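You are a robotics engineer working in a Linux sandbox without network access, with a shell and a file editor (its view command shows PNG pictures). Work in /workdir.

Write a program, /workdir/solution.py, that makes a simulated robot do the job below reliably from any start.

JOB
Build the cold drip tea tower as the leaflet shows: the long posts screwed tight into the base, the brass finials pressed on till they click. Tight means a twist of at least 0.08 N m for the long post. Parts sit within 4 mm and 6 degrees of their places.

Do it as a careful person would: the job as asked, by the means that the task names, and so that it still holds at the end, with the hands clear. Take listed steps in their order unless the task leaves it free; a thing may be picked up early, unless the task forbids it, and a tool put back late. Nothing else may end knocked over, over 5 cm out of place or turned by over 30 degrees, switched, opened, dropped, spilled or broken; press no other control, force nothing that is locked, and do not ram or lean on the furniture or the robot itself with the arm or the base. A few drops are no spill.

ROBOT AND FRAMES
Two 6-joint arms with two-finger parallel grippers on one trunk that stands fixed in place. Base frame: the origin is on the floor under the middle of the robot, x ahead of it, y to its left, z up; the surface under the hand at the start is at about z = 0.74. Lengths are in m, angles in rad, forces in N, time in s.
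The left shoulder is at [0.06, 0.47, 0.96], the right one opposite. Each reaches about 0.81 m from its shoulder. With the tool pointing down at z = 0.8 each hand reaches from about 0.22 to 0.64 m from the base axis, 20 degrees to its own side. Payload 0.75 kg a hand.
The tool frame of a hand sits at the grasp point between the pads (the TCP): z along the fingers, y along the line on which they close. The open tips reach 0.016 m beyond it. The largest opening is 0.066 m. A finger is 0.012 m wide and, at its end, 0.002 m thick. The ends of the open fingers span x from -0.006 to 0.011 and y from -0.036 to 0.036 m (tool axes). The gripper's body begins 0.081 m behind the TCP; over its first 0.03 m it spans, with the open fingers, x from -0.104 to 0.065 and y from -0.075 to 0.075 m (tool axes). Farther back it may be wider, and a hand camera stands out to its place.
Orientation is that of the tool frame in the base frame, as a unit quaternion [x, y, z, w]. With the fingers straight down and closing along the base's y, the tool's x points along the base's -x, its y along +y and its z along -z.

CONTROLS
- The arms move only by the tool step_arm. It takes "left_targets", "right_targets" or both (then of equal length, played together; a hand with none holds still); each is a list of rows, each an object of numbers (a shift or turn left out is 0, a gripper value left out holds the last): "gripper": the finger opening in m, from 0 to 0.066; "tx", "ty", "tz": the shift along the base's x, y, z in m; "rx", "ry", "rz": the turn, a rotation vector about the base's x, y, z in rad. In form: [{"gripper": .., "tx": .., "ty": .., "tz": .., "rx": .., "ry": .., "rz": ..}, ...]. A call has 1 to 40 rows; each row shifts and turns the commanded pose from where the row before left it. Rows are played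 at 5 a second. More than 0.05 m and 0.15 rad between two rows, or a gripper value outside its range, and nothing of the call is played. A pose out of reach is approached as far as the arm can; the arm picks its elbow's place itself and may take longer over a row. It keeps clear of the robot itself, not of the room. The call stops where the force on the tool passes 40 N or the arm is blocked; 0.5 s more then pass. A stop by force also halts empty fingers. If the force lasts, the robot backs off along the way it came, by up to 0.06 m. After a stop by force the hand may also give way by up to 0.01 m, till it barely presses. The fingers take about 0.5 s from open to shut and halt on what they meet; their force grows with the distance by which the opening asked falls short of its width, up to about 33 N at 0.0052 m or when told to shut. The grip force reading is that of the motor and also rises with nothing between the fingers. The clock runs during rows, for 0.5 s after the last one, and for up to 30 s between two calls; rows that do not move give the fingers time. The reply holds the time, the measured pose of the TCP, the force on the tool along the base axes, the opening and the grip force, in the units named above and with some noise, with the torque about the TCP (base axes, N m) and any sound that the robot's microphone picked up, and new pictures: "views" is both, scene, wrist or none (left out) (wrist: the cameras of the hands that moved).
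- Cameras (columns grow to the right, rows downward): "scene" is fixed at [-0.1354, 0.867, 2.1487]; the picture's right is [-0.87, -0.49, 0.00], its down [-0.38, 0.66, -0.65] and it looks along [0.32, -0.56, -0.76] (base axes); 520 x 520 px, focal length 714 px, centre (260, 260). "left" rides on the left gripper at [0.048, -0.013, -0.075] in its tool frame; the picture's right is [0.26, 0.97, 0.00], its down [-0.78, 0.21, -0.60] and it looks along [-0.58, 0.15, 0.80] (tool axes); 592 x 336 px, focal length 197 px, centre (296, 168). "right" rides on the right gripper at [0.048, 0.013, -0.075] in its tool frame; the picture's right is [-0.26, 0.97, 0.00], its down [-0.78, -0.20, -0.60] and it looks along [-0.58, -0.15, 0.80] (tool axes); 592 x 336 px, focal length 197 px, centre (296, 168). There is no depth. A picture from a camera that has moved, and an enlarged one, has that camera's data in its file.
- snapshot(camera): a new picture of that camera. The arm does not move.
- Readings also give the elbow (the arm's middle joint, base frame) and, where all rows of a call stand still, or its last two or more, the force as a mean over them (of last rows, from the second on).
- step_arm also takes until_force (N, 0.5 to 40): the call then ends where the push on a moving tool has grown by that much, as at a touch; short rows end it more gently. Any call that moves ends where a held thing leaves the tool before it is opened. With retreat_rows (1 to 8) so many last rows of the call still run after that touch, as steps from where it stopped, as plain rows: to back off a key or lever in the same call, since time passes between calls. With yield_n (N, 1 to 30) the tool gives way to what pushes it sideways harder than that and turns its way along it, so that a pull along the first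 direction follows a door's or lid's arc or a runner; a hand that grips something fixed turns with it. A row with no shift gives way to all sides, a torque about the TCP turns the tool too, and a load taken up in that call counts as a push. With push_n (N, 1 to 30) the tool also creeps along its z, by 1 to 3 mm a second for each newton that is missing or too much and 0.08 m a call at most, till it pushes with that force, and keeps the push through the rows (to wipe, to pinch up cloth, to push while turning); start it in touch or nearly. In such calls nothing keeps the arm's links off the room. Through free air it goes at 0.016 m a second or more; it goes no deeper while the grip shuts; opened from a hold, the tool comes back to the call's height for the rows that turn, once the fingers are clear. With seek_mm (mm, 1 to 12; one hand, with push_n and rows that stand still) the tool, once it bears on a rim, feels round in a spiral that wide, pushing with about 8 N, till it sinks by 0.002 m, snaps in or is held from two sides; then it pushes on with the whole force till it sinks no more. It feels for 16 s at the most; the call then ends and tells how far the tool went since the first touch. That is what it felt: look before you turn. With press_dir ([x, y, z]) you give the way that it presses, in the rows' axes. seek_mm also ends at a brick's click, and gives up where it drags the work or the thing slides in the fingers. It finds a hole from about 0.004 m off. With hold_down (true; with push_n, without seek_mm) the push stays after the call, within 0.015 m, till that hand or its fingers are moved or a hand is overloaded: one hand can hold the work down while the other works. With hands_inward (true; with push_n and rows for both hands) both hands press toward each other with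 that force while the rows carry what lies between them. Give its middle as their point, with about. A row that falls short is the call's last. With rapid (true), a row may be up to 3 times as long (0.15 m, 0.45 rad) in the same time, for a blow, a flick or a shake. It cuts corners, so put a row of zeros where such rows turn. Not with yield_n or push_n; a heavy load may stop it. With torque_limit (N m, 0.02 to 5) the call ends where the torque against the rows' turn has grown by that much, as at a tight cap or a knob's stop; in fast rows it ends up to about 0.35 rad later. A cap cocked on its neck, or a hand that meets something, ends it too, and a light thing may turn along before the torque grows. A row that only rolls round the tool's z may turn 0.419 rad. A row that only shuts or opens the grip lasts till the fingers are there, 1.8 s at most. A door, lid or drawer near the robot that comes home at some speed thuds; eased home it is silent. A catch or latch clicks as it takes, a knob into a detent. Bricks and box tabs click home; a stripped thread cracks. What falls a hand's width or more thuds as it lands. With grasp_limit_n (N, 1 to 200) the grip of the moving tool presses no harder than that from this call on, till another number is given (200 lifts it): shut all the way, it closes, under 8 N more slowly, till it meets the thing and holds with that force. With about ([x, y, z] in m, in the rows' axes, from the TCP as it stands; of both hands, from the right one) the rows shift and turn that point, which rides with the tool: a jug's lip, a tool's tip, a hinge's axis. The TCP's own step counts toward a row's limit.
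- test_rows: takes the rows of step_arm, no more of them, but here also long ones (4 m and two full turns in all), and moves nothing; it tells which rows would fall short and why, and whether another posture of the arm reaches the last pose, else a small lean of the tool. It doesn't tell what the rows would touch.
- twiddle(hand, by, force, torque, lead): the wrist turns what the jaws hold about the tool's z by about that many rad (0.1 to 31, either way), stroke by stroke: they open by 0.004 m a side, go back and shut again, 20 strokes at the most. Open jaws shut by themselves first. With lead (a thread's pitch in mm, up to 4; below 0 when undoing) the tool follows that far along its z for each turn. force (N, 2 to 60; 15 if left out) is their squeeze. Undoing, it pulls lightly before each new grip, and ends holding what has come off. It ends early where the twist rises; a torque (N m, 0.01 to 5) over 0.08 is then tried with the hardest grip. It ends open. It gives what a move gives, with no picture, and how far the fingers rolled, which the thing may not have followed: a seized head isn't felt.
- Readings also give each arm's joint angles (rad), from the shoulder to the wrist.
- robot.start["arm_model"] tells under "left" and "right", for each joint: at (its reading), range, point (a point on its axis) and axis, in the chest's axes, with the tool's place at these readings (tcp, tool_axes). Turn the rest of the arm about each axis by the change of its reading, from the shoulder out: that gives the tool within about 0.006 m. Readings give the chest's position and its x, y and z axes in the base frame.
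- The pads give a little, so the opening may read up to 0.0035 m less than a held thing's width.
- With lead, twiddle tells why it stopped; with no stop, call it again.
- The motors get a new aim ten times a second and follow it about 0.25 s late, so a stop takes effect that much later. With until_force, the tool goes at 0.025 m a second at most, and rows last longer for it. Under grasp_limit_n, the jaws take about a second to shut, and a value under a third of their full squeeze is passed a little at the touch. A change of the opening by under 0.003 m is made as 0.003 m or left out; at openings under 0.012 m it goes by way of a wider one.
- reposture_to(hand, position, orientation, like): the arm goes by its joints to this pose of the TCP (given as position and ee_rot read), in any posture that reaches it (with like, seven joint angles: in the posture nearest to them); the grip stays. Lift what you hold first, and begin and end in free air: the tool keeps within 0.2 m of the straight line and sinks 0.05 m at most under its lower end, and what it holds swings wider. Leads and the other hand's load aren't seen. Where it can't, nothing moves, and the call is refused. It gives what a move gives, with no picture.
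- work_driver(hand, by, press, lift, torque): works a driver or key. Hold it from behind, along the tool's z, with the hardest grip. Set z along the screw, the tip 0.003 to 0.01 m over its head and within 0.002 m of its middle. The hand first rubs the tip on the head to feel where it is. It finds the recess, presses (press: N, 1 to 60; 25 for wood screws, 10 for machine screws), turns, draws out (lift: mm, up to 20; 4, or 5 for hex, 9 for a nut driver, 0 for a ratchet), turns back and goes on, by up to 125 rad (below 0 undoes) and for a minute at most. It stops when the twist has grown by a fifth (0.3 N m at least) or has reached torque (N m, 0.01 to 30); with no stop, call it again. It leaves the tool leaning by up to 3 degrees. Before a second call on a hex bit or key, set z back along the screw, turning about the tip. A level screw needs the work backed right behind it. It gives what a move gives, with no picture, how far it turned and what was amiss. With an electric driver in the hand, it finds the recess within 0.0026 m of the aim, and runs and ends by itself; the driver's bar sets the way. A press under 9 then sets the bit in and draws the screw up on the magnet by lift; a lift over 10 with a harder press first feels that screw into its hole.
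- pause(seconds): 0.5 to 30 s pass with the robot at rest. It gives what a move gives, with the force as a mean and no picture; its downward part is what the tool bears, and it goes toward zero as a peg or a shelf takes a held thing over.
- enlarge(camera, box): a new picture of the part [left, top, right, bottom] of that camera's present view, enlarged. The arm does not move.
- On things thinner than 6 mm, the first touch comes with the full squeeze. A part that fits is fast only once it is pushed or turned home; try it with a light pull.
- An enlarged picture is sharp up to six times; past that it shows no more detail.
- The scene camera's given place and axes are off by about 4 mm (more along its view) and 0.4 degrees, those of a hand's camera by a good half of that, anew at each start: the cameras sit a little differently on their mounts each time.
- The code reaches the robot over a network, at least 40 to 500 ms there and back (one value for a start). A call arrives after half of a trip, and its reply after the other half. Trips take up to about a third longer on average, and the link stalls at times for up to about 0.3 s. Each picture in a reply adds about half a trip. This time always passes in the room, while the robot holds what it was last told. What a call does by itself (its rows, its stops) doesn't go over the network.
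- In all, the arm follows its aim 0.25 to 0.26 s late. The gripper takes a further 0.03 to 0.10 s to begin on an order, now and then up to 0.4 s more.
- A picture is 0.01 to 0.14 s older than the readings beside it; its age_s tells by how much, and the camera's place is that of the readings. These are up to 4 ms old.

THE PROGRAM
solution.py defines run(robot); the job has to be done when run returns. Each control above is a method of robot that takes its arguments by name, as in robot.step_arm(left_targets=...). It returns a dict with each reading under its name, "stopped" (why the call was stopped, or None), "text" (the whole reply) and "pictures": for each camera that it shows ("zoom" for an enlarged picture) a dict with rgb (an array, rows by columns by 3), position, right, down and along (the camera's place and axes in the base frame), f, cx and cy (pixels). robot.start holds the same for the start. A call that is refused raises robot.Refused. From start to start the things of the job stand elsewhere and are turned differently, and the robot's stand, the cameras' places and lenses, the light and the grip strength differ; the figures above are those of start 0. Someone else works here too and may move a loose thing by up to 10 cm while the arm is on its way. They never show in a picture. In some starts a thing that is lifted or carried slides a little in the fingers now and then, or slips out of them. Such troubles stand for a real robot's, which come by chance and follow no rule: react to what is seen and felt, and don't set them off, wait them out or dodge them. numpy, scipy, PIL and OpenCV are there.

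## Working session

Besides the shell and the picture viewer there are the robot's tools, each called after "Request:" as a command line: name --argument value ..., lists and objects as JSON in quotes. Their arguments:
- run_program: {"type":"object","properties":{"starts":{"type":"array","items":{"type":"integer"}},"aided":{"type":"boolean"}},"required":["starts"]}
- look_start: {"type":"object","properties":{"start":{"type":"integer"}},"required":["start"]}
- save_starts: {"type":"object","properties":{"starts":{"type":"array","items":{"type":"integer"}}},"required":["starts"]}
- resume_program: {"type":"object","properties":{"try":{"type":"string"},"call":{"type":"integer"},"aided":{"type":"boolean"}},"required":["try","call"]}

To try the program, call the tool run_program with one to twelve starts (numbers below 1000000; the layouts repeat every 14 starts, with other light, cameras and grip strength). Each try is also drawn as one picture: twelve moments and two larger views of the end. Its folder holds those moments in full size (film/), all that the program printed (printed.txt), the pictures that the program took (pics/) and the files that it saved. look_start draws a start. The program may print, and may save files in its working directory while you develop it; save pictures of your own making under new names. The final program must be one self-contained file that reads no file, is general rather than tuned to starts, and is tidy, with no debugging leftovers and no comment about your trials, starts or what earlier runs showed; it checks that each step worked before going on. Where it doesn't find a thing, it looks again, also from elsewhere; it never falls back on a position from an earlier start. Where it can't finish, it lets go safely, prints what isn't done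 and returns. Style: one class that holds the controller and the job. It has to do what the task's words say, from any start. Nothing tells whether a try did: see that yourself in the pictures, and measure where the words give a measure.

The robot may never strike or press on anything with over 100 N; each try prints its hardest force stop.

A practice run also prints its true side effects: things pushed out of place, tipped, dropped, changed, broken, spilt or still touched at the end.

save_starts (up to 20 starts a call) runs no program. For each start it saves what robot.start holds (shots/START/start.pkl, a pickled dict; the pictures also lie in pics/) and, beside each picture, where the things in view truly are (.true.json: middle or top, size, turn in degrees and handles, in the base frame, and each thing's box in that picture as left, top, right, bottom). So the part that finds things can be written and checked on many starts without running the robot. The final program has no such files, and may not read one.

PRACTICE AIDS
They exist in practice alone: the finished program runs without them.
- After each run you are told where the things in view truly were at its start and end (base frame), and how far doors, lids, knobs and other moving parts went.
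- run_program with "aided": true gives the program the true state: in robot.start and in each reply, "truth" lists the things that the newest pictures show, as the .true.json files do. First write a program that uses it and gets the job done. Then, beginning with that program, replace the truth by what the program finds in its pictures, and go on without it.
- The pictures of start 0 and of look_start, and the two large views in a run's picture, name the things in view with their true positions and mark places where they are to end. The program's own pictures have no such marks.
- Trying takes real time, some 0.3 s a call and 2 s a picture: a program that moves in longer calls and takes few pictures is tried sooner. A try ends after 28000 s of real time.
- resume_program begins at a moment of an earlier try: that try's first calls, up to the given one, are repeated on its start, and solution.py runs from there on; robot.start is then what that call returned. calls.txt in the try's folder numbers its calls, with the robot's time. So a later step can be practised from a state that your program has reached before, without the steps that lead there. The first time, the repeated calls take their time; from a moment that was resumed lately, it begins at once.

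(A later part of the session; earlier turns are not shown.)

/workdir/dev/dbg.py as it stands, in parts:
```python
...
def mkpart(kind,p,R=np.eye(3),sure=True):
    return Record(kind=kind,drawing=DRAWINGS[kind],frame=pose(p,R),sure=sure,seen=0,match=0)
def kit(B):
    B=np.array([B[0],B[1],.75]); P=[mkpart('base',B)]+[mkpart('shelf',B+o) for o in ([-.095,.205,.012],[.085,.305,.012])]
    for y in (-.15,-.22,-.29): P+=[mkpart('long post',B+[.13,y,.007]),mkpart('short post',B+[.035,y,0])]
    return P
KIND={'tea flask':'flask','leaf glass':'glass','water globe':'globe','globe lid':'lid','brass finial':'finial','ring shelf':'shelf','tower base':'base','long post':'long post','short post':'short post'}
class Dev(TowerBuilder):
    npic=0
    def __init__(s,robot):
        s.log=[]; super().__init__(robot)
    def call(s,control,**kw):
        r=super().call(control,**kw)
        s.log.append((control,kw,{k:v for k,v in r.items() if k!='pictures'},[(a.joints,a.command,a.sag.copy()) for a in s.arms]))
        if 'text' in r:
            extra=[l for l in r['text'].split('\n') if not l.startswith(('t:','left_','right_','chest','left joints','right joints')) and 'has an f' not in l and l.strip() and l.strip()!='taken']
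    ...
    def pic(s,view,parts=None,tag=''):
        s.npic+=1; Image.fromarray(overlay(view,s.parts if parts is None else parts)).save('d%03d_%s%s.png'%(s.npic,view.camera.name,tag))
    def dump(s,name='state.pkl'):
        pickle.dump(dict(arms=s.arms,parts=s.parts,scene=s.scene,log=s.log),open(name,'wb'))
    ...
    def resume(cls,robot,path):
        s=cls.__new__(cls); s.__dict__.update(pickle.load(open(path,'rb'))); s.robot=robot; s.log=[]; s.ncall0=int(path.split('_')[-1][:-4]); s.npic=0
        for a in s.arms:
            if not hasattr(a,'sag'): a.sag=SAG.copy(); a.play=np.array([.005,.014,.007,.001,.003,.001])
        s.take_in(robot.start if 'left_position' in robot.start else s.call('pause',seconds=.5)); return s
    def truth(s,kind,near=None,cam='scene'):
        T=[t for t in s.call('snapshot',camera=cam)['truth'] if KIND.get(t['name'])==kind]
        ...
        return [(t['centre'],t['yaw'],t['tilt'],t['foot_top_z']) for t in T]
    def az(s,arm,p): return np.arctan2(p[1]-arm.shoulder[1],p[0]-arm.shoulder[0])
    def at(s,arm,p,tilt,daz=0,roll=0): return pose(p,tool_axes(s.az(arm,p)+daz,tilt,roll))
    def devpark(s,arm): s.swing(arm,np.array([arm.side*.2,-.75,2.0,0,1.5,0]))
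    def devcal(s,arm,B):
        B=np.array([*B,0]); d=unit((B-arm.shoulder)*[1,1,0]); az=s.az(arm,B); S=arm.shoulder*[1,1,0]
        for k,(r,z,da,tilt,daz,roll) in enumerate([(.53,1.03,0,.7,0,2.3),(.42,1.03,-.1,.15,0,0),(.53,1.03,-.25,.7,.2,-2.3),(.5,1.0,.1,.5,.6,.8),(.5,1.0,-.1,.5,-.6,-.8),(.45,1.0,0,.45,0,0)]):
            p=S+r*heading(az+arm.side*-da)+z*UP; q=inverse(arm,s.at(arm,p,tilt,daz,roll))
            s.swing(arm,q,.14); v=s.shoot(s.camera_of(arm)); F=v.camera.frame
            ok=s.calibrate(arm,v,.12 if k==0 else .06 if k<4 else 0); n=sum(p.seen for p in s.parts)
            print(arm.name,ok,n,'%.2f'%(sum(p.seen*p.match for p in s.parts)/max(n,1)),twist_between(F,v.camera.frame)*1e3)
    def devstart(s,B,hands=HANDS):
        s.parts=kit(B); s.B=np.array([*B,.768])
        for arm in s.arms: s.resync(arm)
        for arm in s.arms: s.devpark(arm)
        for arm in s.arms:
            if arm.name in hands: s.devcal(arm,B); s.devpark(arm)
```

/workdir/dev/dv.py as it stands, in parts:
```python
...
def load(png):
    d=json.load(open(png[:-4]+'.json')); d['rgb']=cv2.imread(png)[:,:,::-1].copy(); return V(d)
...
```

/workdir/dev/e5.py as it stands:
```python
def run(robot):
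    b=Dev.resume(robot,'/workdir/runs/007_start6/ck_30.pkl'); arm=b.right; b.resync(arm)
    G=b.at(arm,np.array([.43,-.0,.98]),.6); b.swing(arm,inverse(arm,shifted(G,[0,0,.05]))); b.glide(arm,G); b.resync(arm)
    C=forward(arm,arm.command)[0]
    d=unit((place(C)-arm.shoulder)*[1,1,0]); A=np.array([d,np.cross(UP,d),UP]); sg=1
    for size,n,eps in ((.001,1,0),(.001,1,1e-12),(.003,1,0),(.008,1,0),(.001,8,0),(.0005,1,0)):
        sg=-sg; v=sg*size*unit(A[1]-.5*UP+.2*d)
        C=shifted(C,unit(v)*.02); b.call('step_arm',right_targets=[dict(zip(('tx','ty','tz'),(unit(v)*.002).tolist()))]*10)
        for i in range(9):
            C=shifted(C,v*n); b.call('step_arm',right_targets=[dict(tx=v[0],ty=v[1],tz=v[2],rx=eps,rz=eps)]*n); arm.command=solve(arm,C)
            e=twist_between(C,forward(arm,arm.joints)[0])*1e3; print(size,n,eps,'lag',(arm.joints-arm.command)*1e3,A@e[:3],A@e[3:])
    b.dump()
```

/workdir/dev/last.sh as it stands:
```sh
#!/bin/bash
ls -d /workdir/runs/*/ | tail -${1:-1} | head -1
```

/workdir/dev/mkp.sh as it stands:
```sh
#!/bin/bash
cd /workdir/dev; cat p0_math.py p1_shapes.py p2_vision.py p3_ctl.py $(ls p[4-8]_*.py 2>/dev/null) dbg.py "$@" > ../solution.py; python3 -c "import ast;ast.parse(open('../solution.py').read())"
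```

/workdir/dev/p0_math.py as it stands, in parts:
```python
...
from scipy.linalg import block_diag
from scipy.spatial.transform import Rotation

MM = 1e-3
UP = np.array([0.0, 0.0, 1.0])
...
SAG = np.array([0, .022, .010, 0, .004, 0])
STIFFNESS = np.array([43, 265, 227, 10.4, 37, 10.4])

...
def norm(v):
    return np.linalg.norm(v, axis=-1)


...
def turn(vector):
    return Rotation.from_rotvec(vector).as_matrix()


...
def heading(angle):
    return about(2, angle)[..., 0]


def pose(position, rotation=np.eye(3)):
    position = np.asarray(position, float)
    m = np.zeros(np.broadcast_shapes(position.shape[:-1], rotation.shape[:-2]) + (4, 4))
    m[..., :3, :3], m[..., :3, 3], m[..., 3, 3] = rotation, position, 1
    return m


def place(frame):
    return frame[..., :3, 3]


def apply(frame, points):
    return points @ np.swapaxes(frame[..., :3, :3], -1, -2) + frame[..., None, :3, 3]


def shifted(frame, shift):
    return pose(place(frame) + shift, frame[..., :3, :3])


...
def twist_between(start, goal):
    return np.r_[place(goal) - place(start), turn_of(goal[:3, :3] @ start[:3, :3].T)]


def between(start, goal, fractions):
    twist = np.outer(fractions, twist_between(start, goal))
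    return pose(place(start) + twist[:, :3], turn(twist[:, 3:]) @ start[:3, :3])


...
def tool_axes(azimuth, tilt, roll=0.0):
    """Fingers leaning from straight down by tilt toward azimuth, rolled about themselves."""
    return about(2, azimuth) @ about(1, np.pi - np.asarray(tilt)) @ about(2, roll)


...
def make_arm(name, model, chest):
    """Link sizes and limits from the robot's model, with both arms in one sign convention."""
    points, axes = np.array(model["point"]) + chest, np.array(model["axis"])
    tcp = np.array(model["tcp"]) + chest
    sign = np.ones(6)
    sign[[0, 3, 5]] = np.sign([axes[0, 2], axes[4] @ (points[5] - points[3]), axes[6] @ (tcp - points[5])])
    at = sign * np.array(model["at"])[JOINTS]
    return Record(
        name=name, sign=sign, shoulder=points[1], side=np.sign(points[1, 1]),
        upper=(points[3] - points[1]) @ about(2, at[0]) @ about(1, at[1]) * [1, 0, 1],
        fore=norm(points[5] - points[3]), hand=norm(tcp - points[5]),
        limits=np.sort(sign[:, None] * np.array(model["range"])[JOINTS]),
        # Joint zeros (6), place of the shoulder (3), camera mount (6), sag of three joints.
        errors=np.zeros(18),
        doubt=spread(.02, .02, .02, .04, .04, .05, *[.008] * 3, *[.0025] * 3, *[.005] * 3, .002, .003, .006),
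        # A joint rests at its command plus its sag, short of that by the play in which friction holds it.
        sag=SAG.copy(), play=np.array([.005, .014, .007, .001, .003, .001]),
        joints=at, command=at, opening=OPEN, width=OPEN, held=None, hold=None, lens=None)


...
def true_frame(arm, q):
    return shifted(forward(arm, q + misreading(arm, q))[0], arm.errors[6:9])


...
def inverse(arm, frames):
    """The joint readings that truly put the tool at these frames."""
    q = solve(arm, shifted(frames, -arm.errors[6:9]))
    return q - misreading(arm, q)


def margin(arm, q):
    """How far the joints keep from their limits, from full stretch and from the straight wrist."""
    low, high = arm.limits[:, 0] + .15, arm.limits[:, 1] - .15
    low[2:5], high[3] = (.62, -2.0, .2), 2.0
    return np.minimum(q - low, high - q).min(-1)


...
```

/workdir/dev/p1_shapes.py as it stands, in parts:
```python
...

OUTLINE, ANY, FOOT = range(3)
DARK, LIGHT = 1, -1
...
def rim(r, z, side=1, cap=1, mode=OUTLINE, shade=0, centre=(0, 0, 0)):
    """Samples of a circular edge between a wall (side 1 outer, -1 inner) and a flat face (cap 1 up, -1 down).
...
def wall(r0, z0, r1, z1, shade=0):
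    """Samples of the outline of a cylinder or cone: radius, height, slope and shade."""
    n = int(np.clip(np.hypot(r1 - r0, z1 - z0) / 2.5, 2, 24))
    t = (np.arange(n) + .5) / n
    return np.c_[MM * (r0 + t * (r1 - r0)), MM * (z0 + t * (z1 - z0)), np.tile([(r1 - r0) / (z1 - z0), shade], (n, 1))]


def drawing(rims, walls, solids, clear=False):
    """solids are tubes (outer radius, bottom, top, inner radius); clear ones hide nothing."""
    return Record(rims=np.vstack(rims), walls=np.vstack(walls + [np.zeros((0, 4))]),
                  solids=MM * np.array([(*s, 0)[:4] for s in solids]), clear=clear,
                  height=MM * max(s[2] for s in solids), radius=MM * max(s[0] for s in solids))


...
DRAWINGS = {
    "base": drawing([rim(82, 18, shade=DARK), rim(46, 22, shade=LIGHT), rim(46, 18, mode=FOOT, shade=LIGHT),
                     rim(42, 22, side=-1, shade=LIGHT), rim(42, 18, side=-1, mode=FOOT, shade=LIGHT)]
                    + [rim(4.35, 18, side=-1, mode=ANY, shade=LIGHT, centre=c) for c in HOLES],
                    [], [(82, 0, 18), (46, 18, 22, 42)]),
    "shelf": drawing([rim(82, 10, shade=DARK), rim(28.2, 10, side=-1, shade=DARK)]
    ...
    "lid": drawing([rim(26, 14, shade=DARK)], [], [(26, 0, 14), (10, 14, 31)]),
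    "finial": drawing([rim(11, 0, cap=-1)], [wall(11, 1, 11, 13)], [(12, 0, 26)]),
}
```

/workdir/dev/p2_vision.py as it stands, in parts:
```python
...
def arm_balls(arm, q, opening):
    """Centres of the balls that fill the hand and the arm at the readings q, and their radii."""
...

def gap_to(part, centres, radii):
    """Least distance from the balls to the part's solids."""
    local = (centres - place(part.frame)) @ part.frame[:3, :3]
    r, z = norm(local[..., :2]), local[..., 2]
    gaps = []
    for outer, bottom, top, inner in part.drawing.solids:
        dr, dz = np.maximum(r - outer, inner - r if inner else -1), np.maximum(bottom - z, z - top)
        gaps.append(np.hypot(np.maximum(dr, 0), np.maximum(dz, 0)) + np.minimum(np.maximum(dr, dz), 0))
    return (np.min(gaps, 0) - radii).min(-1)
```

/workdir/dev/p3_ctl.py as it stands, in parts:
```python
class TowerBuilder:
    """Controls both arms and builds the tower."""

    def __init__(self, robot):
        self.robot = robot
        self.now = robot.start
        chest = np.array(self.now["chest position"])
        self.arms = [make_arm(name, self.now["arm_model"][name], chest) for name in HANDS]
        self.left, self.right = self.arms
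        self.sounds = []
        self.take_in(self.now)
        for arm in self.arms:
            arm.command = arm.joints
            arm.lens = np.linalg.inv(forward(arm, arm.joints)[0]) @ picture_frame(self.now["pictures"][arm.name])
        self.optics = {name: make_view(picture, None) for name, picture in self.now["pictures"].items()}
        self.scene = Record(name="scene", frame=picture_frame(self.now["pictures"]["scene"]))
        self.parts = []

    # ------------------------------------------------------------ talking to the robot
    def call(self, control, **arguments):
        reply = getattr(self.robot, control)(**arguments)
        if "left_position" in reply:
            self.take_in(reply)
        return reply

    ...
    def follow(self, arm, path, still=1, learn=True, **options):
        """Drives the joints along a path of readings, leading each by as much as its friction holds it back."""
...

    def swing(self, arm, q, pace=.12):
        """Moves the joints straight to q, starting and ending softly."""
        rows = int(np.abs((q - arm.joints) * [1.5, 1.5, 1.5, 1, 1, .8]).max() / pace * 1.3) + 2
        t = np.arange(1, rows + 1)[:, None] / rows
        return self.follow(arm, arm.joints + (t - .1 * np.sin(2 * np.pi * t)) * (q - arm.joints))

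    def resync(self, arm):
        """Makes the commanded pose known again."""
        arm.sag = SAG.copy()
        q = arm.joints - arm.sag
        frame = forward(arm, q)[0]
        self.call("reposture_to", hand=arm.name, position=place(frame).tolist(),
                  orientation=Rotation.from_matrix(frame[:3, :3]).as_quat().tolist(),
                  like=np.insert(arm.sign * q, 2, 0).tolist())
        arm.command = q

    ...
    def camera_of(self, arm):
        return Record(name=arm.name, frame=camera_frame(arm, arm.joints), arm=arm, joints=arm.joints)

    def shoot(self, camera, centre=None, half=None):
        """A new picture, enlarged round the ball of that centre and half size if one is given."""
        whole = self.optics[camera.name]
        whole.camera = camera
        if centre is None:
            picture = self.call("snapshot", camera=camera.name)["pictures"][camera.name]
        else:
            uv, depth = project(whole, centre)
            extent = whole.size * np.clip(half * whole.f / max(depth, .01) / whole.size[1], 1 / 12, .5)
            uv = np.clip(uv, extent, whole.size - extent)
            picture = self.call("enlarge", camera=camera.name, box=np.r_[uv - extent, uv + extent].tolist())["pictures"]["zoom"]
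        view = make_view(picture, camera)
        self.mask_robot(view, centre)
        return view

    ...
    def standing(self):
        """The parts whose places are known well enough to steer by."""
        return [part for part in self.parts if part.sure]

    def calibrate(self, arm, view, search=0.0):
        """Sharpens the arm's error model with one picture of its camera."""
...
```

```bash
cd /workdir/dev; python3 - <<'E'
s=open('p0_math.py').read()
s=s.replace("play=np.array([.005, .014, .007, .001, .003, .001])","play=np.array([.006, .014, .009, .003, .003, .005])")
open('p0_math.py','w').write(s)
s=open('dbg.py').read()
s=s.replace("if not hasattr(a,'sag'): a.sag=SAG.copy(); a.play=np.array([.005,.014,.007,.001,.003,.001])","if not hasattr(a,'sag'): a.sag=SAG.copy()\n            a.play=make_arm(a.name,ARM0[a.name],np.array([0,0,.96])).play\n        for p in s.parts: p.drawing=DRAWINGS[p.kind]")
s=s.replace("class Dev(TowerBuilder):","ARM0=pickle.load(open('/workdir/shots/0/start.pkl','rb'))['arm_model']\nclass Dev(TowerBuilder):")
s=s.replace("    def az(s,arm,p)",'''    def true_parts(s,things):
        for t in things:
            k=KIND.get(t['name'])
            if k in ('flask','glass','globe','lid','finial'):
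                c=np.array(t['centre']); p=np.array([c[0],c[1],t['foot_top_z'][0]])
                if not any(o.kind==k and norm(place(o.frame)-p)<.02 for o in s.parts): s.parts.append(mkpart(k,p,sure=False))
    def get(s,kind,i=0): return [p for p in s.parts if p.kind==kind][i]
    def az(s,arm,p)''')
open('dbg.py','w').write(s)
s=open('p1_shapes.py').read()
s=s.replace('''def drawing(rims, walls, solids, clear=False):
    """solids are tubes (outer radius, bottom, top, inner radius); clear ones hide nothing."""
    return Record(rims=np.vstack(rims), walls=np.vstack(walls + [np.zeros((0, 4))]),
                  solids=MM * np.array([(*s, 0)[:4] for s in solids]), clear=clear,
''','''def filling(solids):
    """Balls (x, y, z, radius) that line the solids."""
    balls = []
    for outer, bottom, top, *_ in solids:
        size = min(outer, 12, max((top - bottom) / 2, 8))
        for z in np.linspace(min(bottom + size, (bottom + top) / 2), max(top - size, (bottom + top) / 2), int((top - bottom) / 18) + 1):
            for r in np.arange(outer - size, max(outer - 60, -1), -24):
                n = int(r / 3.5) + 1
                balls += [(*(r * out[:2]), z, size) for out in heading(np.arange(n) * 2 * np.pi / n)]
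    return MM * np.array(balls)


def drawing(rims, walls, solids, clear=False):
    """solids are tubes (outer radius, bottom, top, inner radius); clear ones hide nothing."""
    return Record(rims=np.vstack(rims + [np.zeros((0, 10))]), walls=np.vstack(walls + [np.zeros((0, 4))]),
                  solids=MM * np.array([(*s, 0)[:4] for s in solids]), balls=filling(solids), clear=clear,
''')
s=s.replace('''    "finial": drawing([rim(11, 0, cap=-1)], [wall(11, 1, 11, 13)], [(12, 0, 26)]),
''','''    "finial": drawing([rim(11, 0, cap=-1)], [wall(11, 1, 11, 13)], [(12, 0, 26)]),
    "rack": drawing([], [], [(21, 0, 30)]),
    "cup": drawing([], [], [(36, 0, 40, 28)]),
''')
open('p1_shapes.py','w').write(s)
s=open('p2_vision.py').read()
old=s[s.index('def gap_to('):]
new='''def gap_to(part, centres, radii):
    """Distance from each ball to the part's solids; for far balls it is only a lower bound."""
    size = part.drawing
    gaps = norm(centres - middle(part)) - np.hypot(size.radius, size.height / 2) - radii
    near = gaps < .04
    local = (centres[near] - place(part.frame)) @ part.frame[:3, :3]
    r, z = norm(local[:, :2]), local[:, 2]
    outer, bottom, top, inner = size.solids.T[:, :, None]
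    dr, dz = np.maximum(r - outer, np.where(inner > 0, inner - r, -1)), np.maximum(bottom - z, z - top)
    apart = np.hypot(np.maximum(dr, 0), np.maximum(dz, 0)) + np.minimum(np.maximum(dr, dz), 0)
    gaps[near] = apart.min(0) - np.broadcast_to(radii, near.shape)[near]
    return gaps


def middle(part):
    return place(part.frame) + part.frame[:3, 2] * part.drawing.height / 2


def blocked(eyes, points, centres, radii):
    """Does any ball lie across the line of sight from each eye to its point?"""
    ray, to_ball = (points - eyes)[..., None, :], centres - eyes[..., None, :]
    t = np.clip((to_ball * ray).sum(-1) / (ray * ray).sum(-1), 0, 1)
    return (norm(to_ball - t[..., None] * ray) < radii).any(-1)
'''
s=s.replace(old,new); open('p2_vision.py','w').write(s)
s=open('p3_ctl.py').read()
s=s.replace('''        self.parts = []
''','''        self.parts, self.fixtures = [], []
        self.board, self.leaflet = None, .225
        self.chance = np.random.default_rng(0)
''')
open('p3_ctl.py','w').write(s)
E
cat > p4_plan.py <<'E'
    # ------------------------------------------------------------ keeping clear

    def room_gaps(self, centres, radii, spare=()):
        """Distance from each ball to the table, the leaflet, the next workplace and all things but those spared."""
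        x, y, z = np.moveaxis(centres - self.board, -1, 0)
        off_board = (np.abs(x) > BOARD[0] + radii) | (np.abs(y) > BOARD[1] + radii)
        gaps = np.min([z + BOARD[2] * off_board, self.leaflet + .25 * np.clip(z, 0, .5) - x,
                       np.maximum(.57 - np.abs(y), z - .17)], 0) - radii
        for part in self.parts + self.fixtures:
            if part.frame is not None and not any(part is other for other in (*spare, self.left.held, self.right.held)):
                gaps = np.minimum(gaps, gap_to(part, centres, radii))
        return gaps

    def bulk(self, arm, q):
        """Balls that fill the arm and what it carries."""
        centres, radii = arm_balls(arm, q, arm.width)
        if arm.held:
            balls = arm.held.drawing.balls
            centres = np.concatenate([centres, apply(true_frame(arm, q) @ arm.hold, balls[:, :3])], -2)
            radii = np.r_[radii, balls[:, 3]]
        return centres, radii

    def arm_gaps(self, arm, centres, radii):
        """Distance from each ball to the other arm."""
        other = self.other(arm)
        there, sizes = self.bulk(other, other.joints)
        apart = cdist(centres.reshape(-1, 3), there) - sizes
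        return apart.min(1).reshape(centres.shape[:-1]) - radii

    def clearance(self, arm, q):
        centres, radii = self.bulk(arm, q)
        return np.minimum(self.room_gaps(centres, radii), self.arm_gaps(arm, centres, radii) - .01).min(-1)

    def passable(self, arm, starts, goals, ends):
        """Which straight joint moves keep clear? Near the ends (joints, clearance) less room is asked."""
        starts, goals = np.broadcast_arrays(starts, goals)
        counts = (np.abs((goals - starts) * REACHES).sum(-1) / .025).astype(int) + 2
        q = np.concatenate([np.linspace(a, b, n) for a, b, n in zip(starts, goals, counts)])
        frames = true_frame(arm, q)
        wanted = np.min([gap - .002 + .25 * norm((q - end) * REACHES) for end, gap in ends] + [np.full(len(q), .022)], 0)
        fine = self.clearance(arm, q) > wanted
        if arm.held and arm.held.kind in BRIMFUL:
            fine &= (frames @ arm.hold)[:, 2, 2] > np.cos(.2)
        return np.logical_and.reduceat(fine, np.cumsum(counts) - counts)

    def route(self, arm, goal):
        """Waypoints of a free way to these joints, or None."""
        start = arm.joints
        ends = [(q, self.clearance(arm, q[None])[0]) for q in (start, goal)]
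        if self.passable(arm, start[None], goal[None], ends)[0]:
            return [goal]
        first, last = true_frame(arm, start), true_frame(arm, goal)
        for scatter in (.03, .06, .1, .14):
            vias = between(first, last, np.clip(self.chance.uniform(-.3, 1.3, 120), 0, 1))
            rise = self.chance.uniform(0, 4 * scatter, (120, 1)) * UP
            vias = inverse(arm, shifted(vias, self.chance.normal(0, scatter, (120, 3)) * [1, 1, 0] + rise))
            if not arm.held:
                vias[::3] = start + self.chance.uniform(0, 1, (40, 1)) * (goal - start)
                vias[::3, 1:] += self.chance.uniform(.1, 1, (40, 1)) * (PARKED - vias[::3])[:, 1:]
            vias = vias[margin(arm, vias) > 0]
            vias = vias[self.clearance(arm, vias) > .025][:45]
            if not len(vias):
                continue
            out, back = vias[self.passable(arm, start, vias, ends)], vias[self.passable(arm, vias, goal, ends)]
            pairs = np.array([(a, b) for a in out for b in back]).reshape(-1, 2, 6)
            length = sum(norm((a - b) * REACHES) for a, b in ((start, pairs[:, 0]), (pairs[:, 0], pairs[:, 1]), (pairs[:, 1], goal)))
            pairs = pairs[np.argsort(length + .1 * (pairs[:, 0] != pairs[:, 1]).any(-1))[:80]]
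            for k in range(0, len(pairs), 16):
                for a, b in pairs[k:k + 16][self.passable(arm, pairs[k:k + 16, 0], pairs[k:k + 16, 1], ends)]:
                    return [a, goal] if (a == b).all() else [a, b, goal]
        return None

    def travel(self, arm, goal, may_displace=True):
        """Moves the arm through free air to these joints; the other arm makes way if it has to."""
        other = self.other(arm)
        way = self.route(arm, goal) if self.arm_gaps(arm, *self.bulk(arm, goal)).min() > .03 else None
        if way is None and may_displace and not other.held:
            self.park(other)
            way = self.route(arm, goal)
        if way is None:
            raise Setback(f"the {arm.name} arm finds no free way")
        if self.swing(arm, way, .08 if arm.held else .13):
            self.resync(arm)
            raise Setback(f"the {arm.name} arm was stopped on its way")

    def park(self, arm):
        goal = PARKED * [arm.side, 1, 1, 1, 1, 1]
        if np.abs(arm.joints - goal).max() > .1:
            self.travel(arm, goal, may_displace=False)

    def viewpoint(self, arm, points, distance, elevation, azimuth=None):
        """Joints from which the hand's camera sees the points, near that distance, elevation and (either) azimuth."""
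        count, target = 2500, np.mean(points, 0)
        home = np.arctan2(*(arm.shoulder - target)[1::-1])
        turned, raised = home + self.chance.uniform(-1.7, 1.7, count), self.chance.uniform(.1, 1.55, count)
        far = distance * np.exp(self.chance.uniform(-.15, .7, count))
        axes = tool_axes(turned + np.pi, np.pi / 2 - raised, self.chance.normal(0, 1, count))
        axes = axes @ turn(self.chance.normal(0, .12, (count, 3)))
        eyes = target + far[:, None] * (np.cos(raised)[:, None] * heading(turned) + np.sin(raised)[:, None] * UP)
        q = inverse(arm, pose(eyes - axes @ place(arm.lens), axes))
        cost = 2 * np.abs(np.log(far / distance)) + 1.5 * np.abs(raised - elevation) + .2 * norm((q - arm.joints) * REACHES) / .3
        if azimuth is not None:
            cost += 1.2 * np.abs(np.sin(turned - azimuth))
        keep = np.nonzero(margin(arm, q) > 0)[0]
        keep = keep[np.argsort(cost[keep])[:500]]
        keep = keep[self.clearance(arm, q[keep]) > .025]
        other = self.other(arm)
        centres, radii = arm_balls(other, other.joints, other.width)
        for point in points:
            hidden = blocked(eyes[keep], point, centres, radii + .004)
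            for part in self.parts:
                if part.frame is not None and not part.drawing.clear and gap_to(part, point[None], 0.0)[0] > .003:
                    balls = part.drawing.balls
                    hidden |= blocked(eyes[keep], point, apply(part.frame, balls[:, :3]), balls[:, 3])
            cost[keep] += 6 * hidden / len(points)
        return q[keep[np.argsort(cost[keep])[:4]]]

    def look_from(self, arm, points, distance, elevation, azimuth=None):
        """Brings the hand's camera to a viewpoint. Tells whether it got to one."""
        for q in self.viewpoint(arm, np.atleast_2d(points), distance, elevation, azimuth):
            way = self.route(arm, q)
            if way is not None:
                return not self.swing(arm, way, .13)
        return False

E
python3 - <<'E'
s=open('p3_ctl.py').read()
old=s[s.index('    def swing(self'):s.index('    def resync(self')]
new='''    def swing(self, arm, way, pace):
        """Moves the joints straight from waypoint to waypoint, starting and ending softly."""
        path = [arm.joints[None]]
        for q in way:
            start = path[-1][-1]
            rows = int(np.abs((q - start) * [1.5, 1.5, 1.5, 1, 1, .8]).max() / pace * 1.3) + 2
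            t = np.arange(1, rows + 1)[:, None] / rows
            path.append(start + (t - .1 * np.sin(2 * np.pi * t)) * (q - start))
        return self.follow(arm, np.vstack(path[1:]))

'''
s=s.replace(old,new)
s=s.replace('class TowerBuilder:','''class Setback(Exception):
    """A step did not work out."""


class TowerBuilder:''')
open('p3_ctl.py','w').write(s)
s=open('p0_math.py').read()
s=s.replace("from scipy.spatial.transform","from scipy.spatial.distance import cdist\nfrom scipy.spatial.transform")
s=s.replace("STIFFNESS =","PARKED = np.array([.2, -.75, 2.0, 0, 1.5, 0])\nREACHES = np.array([.6, .6, .45, .15, .22, .1])\nSTIFFNESS =")
open('p0_math.py','w').write(s)
s=open('p1_shapes.py').read()
s=s.replace("OUTLINE, ANY, FOOT = range(3)","BOARD = MM * np.array([185, 410, 10])\nBRIMFUL = (\"flask\", \"glass\", \"globe\")\nOUTLINE, ANY, FOOT = range(3)")
open('p1_shapes.py','w').write(s)
s=open('dbg.py').read()
s=s.replace("def devpark(s,arm): s.swing(arm,np.array([arm.side*.2,-.75,2.0,0,1.5,0]))","def devpark(s,arm): s.swing(arm,[np.array([arm.side*.2,-.75,2.0,0,1.5,0])],.12)").replace("s.swing(arm,q,.14)","s.swing(arm,[q],.14)")
s=s.replace("        s.parts=kit(B); s.B=np.array([*B,.768])\n","        s.parts=kit(B); s.devworld(B)\n")
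s=s.replace("    def devstart(s","""    def devworld(s,B):
        s.B=np.array([*B,.768]); s.board=np.array([*B,.75]); s.leaflet=.225; s.chance=np.random.default_rng(0)
        s.fixtures=[mkpart('rack',s.board+[.13,y,0]) for y in np.linspace(-.13,-.31,7)]+[mkpart('cup',s.board+[-.085,-.35,0])]
    def devstart(s""")
open('dbg.py','w').write(s)
E
cat > e6.py <<'E'
def run(robot):
    b=Dev.resume(robot,'/workdir/runs/007_start6/ck_30.pkl'); b.devworld((.435,.01)); b.true_parts(b.call('snapshot',camera='scene')['truth'])
    for a in b.arms: b.resync(a)
    out=[]
    for kind,i,arm,d in (('finial',0,b.left,.13),('lid',0,b.left,.14),('shelf',0,b.left,.2),('flask',0,b.right,.17),('glass',0,b.right,.17),('globe',0,b.right,.19),('cup',0,b.right,.17),('short post',0,b.right,.18),('long post',0,b.right,.22)):
        p=b.fixtures[-1] if kind=='cup' else b.get(kind,i)
        for el,az in ((.1,None),(.7,None)):
            t=time.process_time(); ok=b.look_from(arm,middle(p),d,el,az); cam=b.camera_of(arm); e=place(cam.frame)-middle(p)
            print(kind,ok,'cpu %.1f'%(time.process_time()-t),'d %.3f el %.2f'%(norm(e),np.arcsin(e[2]/norm(e))),arm.joints)
            v=b.shoot(cam); F=cam.frame; ok=b.calibrate(arm,v); print('  cal',ok,sum(q.seen for q in b.standing()),twist_between(F,cam.frame)*1e3)
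            cam=b.camera_of(arm); z=b.shoot(cam,middle(p),max(p.drawing.height*.65,p.drawing.radius*.9)); out.append((kind,p.frame,z)); b.pic(z,[p],kind.replace(' ',''))
        if kind=='shelf': b.park(arm)
    pickle.dump(out,open('views.pkl','wb'))
E
./mkp.sh e6.py
```

```text
(no output)
```

Request:
resume_program --try "007_start6" --call 30 --aided true

```text
start 6: the program ran to its end; ended at 165 s after 58 calls; force stops 0; side effects: none; picture: runs/015_start6/film.png
truly, at the start (base frame, m): ring shelf middle [0.52, 0.315, 0.767], turned -90.0 degrees; ring shelf middle [0.34, 0.215, 0.767], turned -90.0 degrees; short post middle [0.47, -0.14, 0.802], turned -90.0 degrees; short post middle [0.47, -0.21, 0.802], turned -90.0 degrees; short post middle [0.47, -0.28, 0.802], turned -90.0 degrees; tea flask middle [0.298, -0.155, 0.795], turned -57.0 degrees; leaf glass middle [0.479, -0.359, 0.786], turned 92.0 degrees; water globe middle [0.285, -0.414, 0.803], turned 63.0 degrees; globe lid middle [0.513, 0.175, 0.765], turned 132.0 degrees; long post middle [0.565, -0.14, 0.836], turned 90.0 degrees; brass finial middle [0.585, 0.163, 0.763], turned 53.0 degrees; long post middle [0.565, -0.21, 0.836], turned 90.0 degrees; brass finial middle [0.58, 0.115, 0.763], turned 90.0 degrees; long post middle [0.565, -0.28, 0.836], turned 90.0 degrees; brass finial middle [0.58, 0.055, 0.763], turned 90.0 degrees; wiper cage middle [0.47, -0.8, 0.775], turned -90.0 degrees
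truly, at the end (base frame, m): ring shelf middle [0.52, 0.315, 0.767], turned -90.0 degrees; ring shelf middle [0.34, 0.215, 0.767], turned -90.0 degrees; short post middle [0.47, -0.14, 0.802], turned -90.0 degrees; short post middle [0.47, -0.21, 0.802], turned -90.0 degrees; short post middle [0.47, -0.28, 0.802], turned -90.0 degrees; tea flask middle [0.303, -0.164, 0.795], turned -39.0 degrees; leaf glass middle [0.479, -0.359, 0.786], turned 92.0 degrees; water globe middle [0.285, -0.414, 0.803], turned 63.0 degrees; globe lid middle [0.513, 0.175, 0.765], turned 132.0 degrees; long post middle [0.565, -0.14, 0.836], turned 90.0 degrees; brass finial middle [0.585, 0.163, 0.763], turned 53.0 degrees; long post middle [0.565, -0.21, 0.836], turned 90.0 degrees; brass finial middle [0.58, 0.115, 0.763], turned 90.0 degrees; long post middle [0.565, -0.28, 0.836], turned 90.0 degrees; brass finial middle [0.58, 0.055, 0.763], turned 90.0 degrees; tower base middle [0.435, 0.01, 0.761], turned -90.0 degrees
finial True cpu 0.1 d 0.127 el 0.43 [-0.2  0.9  1.3 -1.3  1.1  1.8]
  cal True 378 [ 1.   0.2 -0.9 -1.  -1.5  1. ]
finial True cpu 0.1 d 0.133 el 0.71 [-0.3  0.8  1.4 -1.2  1.   2.4]
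  cal True 303 [ 0.1  0.4  0.1 -1.9 -1.1  1.6]
lid True cpu 0.1 d 0.144 el 0.37 [-0.1  0.9  1.5 -1.3  1.1  1.7]
  cal False 412 [-0.1 -0.7 -0.1  0.3 -0.7  0. ]
lid True cpu 0.1 d 0.135 el 0.72 [-0.3  0.7  1.6 -1.2  0.9  1.8]
  cal True 460 [ 0.4  0.3  0.4  0.6  2.2 -0.5]
shelf True cpu 0.4 d 0.187 el 0.19 [ 0.   0.8  1.9 -1.1  1.6  2.4]
  cal False 628 [-1.  -0.6  0.8  1.   0.3 -0. ]
shelf True cpu 0.1 d 0.205 el 0.67 [-0.1  0.4  1.9 -0.8  1.4  1.9]
  cal True 462 [-0.8 -0.6 -0.3 -2.9 -1.8 -0.8]
  [23 step_arm] None ["right hand out of reach, approached as far as the arm can: row 32 (row 32: the arm would meet the robot's body; short by 0.019 m and 0.07 rad)"]
flask True cpu 0.8 d 0.157 el 0.33 [ 1.6  0.3  2.6 -1.8  1.2  2.5]
  cal True 896 [-2.1  1.2  0.3  2.   4.3  2.9]
flask True cpu 0.1 d 0.164 el 0.68 [ 1.5  0.2  2.5 -1.9  0.9  1.2]
  cal True 521 [-0.6 -1.1 -0.4  4.7  0.1 -1.6]
glass True cpu 0.4 d 0.179 el 0.21 [ 0.9  0.5  2.2 -1.4  1.   2.4]
  cal True 93 [-1.2  0.3  0.3 -4.1  2.1 -1.2]
glass True cpu 0.3 d 0.153 el 0.74 [ 0.7  0.5  1.8 -1.1  1.3  2.3]
  cal False 13 [ 0.2 -0.3  3.7 -0.2 -5.1  0.4]
globe True cpu 0.1 d 0.145 el 0.35 [ 1.1  0.5  2.2 -0.8  1.7  2.7]
  cal False 0 [0. 0. 0. 0. 0. 0.]
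globe True cpu 0.1 d 0.189 el 0.75 [ 1.   0.   2.3 -0.6  1.4  2.4]
  cal False 0 [0. 0. 0. 0. 0. 0.]
  [41 step_arm] None ["right hand out of reach, approached as far as the arm can: row 15 (row 15: the arm would meet the robot's body; short by 0.006 m and 0.07 rad)"]
cup True cpu 0.1 d 0.169 el 0.31 [ 1.4  0.6  2.5 -1.2  1.5  2.6]
  cal True 223 [ 0.1  0.5  0.2 -1.3 -3.3  0.8]
cup True cpu 0.4 d 0.163 el 0.53 [ 1.   0.7  1.7 -0.8  1.7  1.7]
  cal False 31 [-0.5 -0.   0.8 -0.5 -1.3  0.1]
short post True cpu 0.4 d 0.235 el -0.07 [ 1.3  1.1  1.1 -1.2  1.7  1.7]
  cal True 621 [ 0.8  1.1 -0.9 -8.8 -4.2 -1.4]
short post True cpu 0.1 d 0.173 el 0.66 [ 1.   0.7  1.2 -0.8  1.6  1.9]
  cal True 383 [-0.5 -0.4  2.4  0.9 -2.4 -1. ]
long post True cpu 0.1 d 0.241 el 0.07 [ 1.2  0.9  1.4 -1.5  1.5  1.4]
  cal True 174 [-1.   0.1  0.6 -5.4 -1.5  2.5]
long post True cpu 0.1 d 0.228 el 0.59 [ 1.1  0.7  1.3 -1.3  1.2  0.6]
  cal False 40 [ 0.6 -0.4  2.3  2.1 -4.4 -2.5]
```

```bash
cd /workdir; head -20 $(dev/last.sh)/printed.txt
```

```text
finial True cpu 0.1 d 0.127 el 0.43 [-0.2  0.9  1.3 -1.3  1.1  1.8]
  cal True 378 [ 1.   0.2 -0.9 -1.  -1.5  1. ]
finial True cpu 0.1 d 0.133 el 0.71 [-0.3  0.8  1.4 -1.2  1.   2.4]
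  cal True 303 [ 0.1  0.4  0.1 -1.9 -1.1  1.6]
lid True cpu 0.1 d 0.144 el 0.37 [-0.1  0.9  1.5 -1.3  1.1  1.7]
  cal False 412 [-0.1 -0.7 -0.1  0.3 -0.7  0. ]
lid True cpu 0.1 d 0.135 el 0.72 [-0.3  0.7  1.6 -1.2  0.9  1.8]
  cal True 460 [ 0.4  0.3  0.4  0.6  2.2 -0.5]
shelf True cpu 0.4 d 0.187 el 0.19 [ 0.   0.8  1.9 -1.1  1.6  2.4]
  cal False 628 [-1.  -0.6  0.8  1.   0.3 -0. ]
shelf True cpu 0.1 d 0.205 el 0.67 [-0.1  0.4  1.9 -0.8  1.4  1.9]
  cal True 462 [-0.8 -0.6 -0.3 -2.9 -1.8 -0.8]
  [23 step_arm] None ["right hand out of reach, approached as far as the arm can: row 32 (row 32: the arm would meet the robot's body; short by 0.019 m and 0.07 rad)"]
flask True cpu 0.8 d 0.157 el 0.33 [ 1.6  0.3  2.6 -1.8  1.2  2.5]
  cal True 896 [-2.1  1.2  0.3  2.   4.3  2.9]
flask True cpu 0.1 d 0.164 el 0.68 [ 1.5  0.2  2.5 -1.9  0.9  1.2]
  cal True 521 [-0.6 -1.1 -0.4  4.7  0.1 -1.6]
glass True cpu 0.4 d 0.179 el 0.21 [ 0.9  0.5  2.2 -1.4  1.   2.4]
  cal True 93 [-1.2  0.3  0.3 -4.1  2.1 -1.2]
glass True cpu 0.3 d 0.153 el 0.74 [ 0.7  0.5  1.8 -1.1  1.3  2.3]
```

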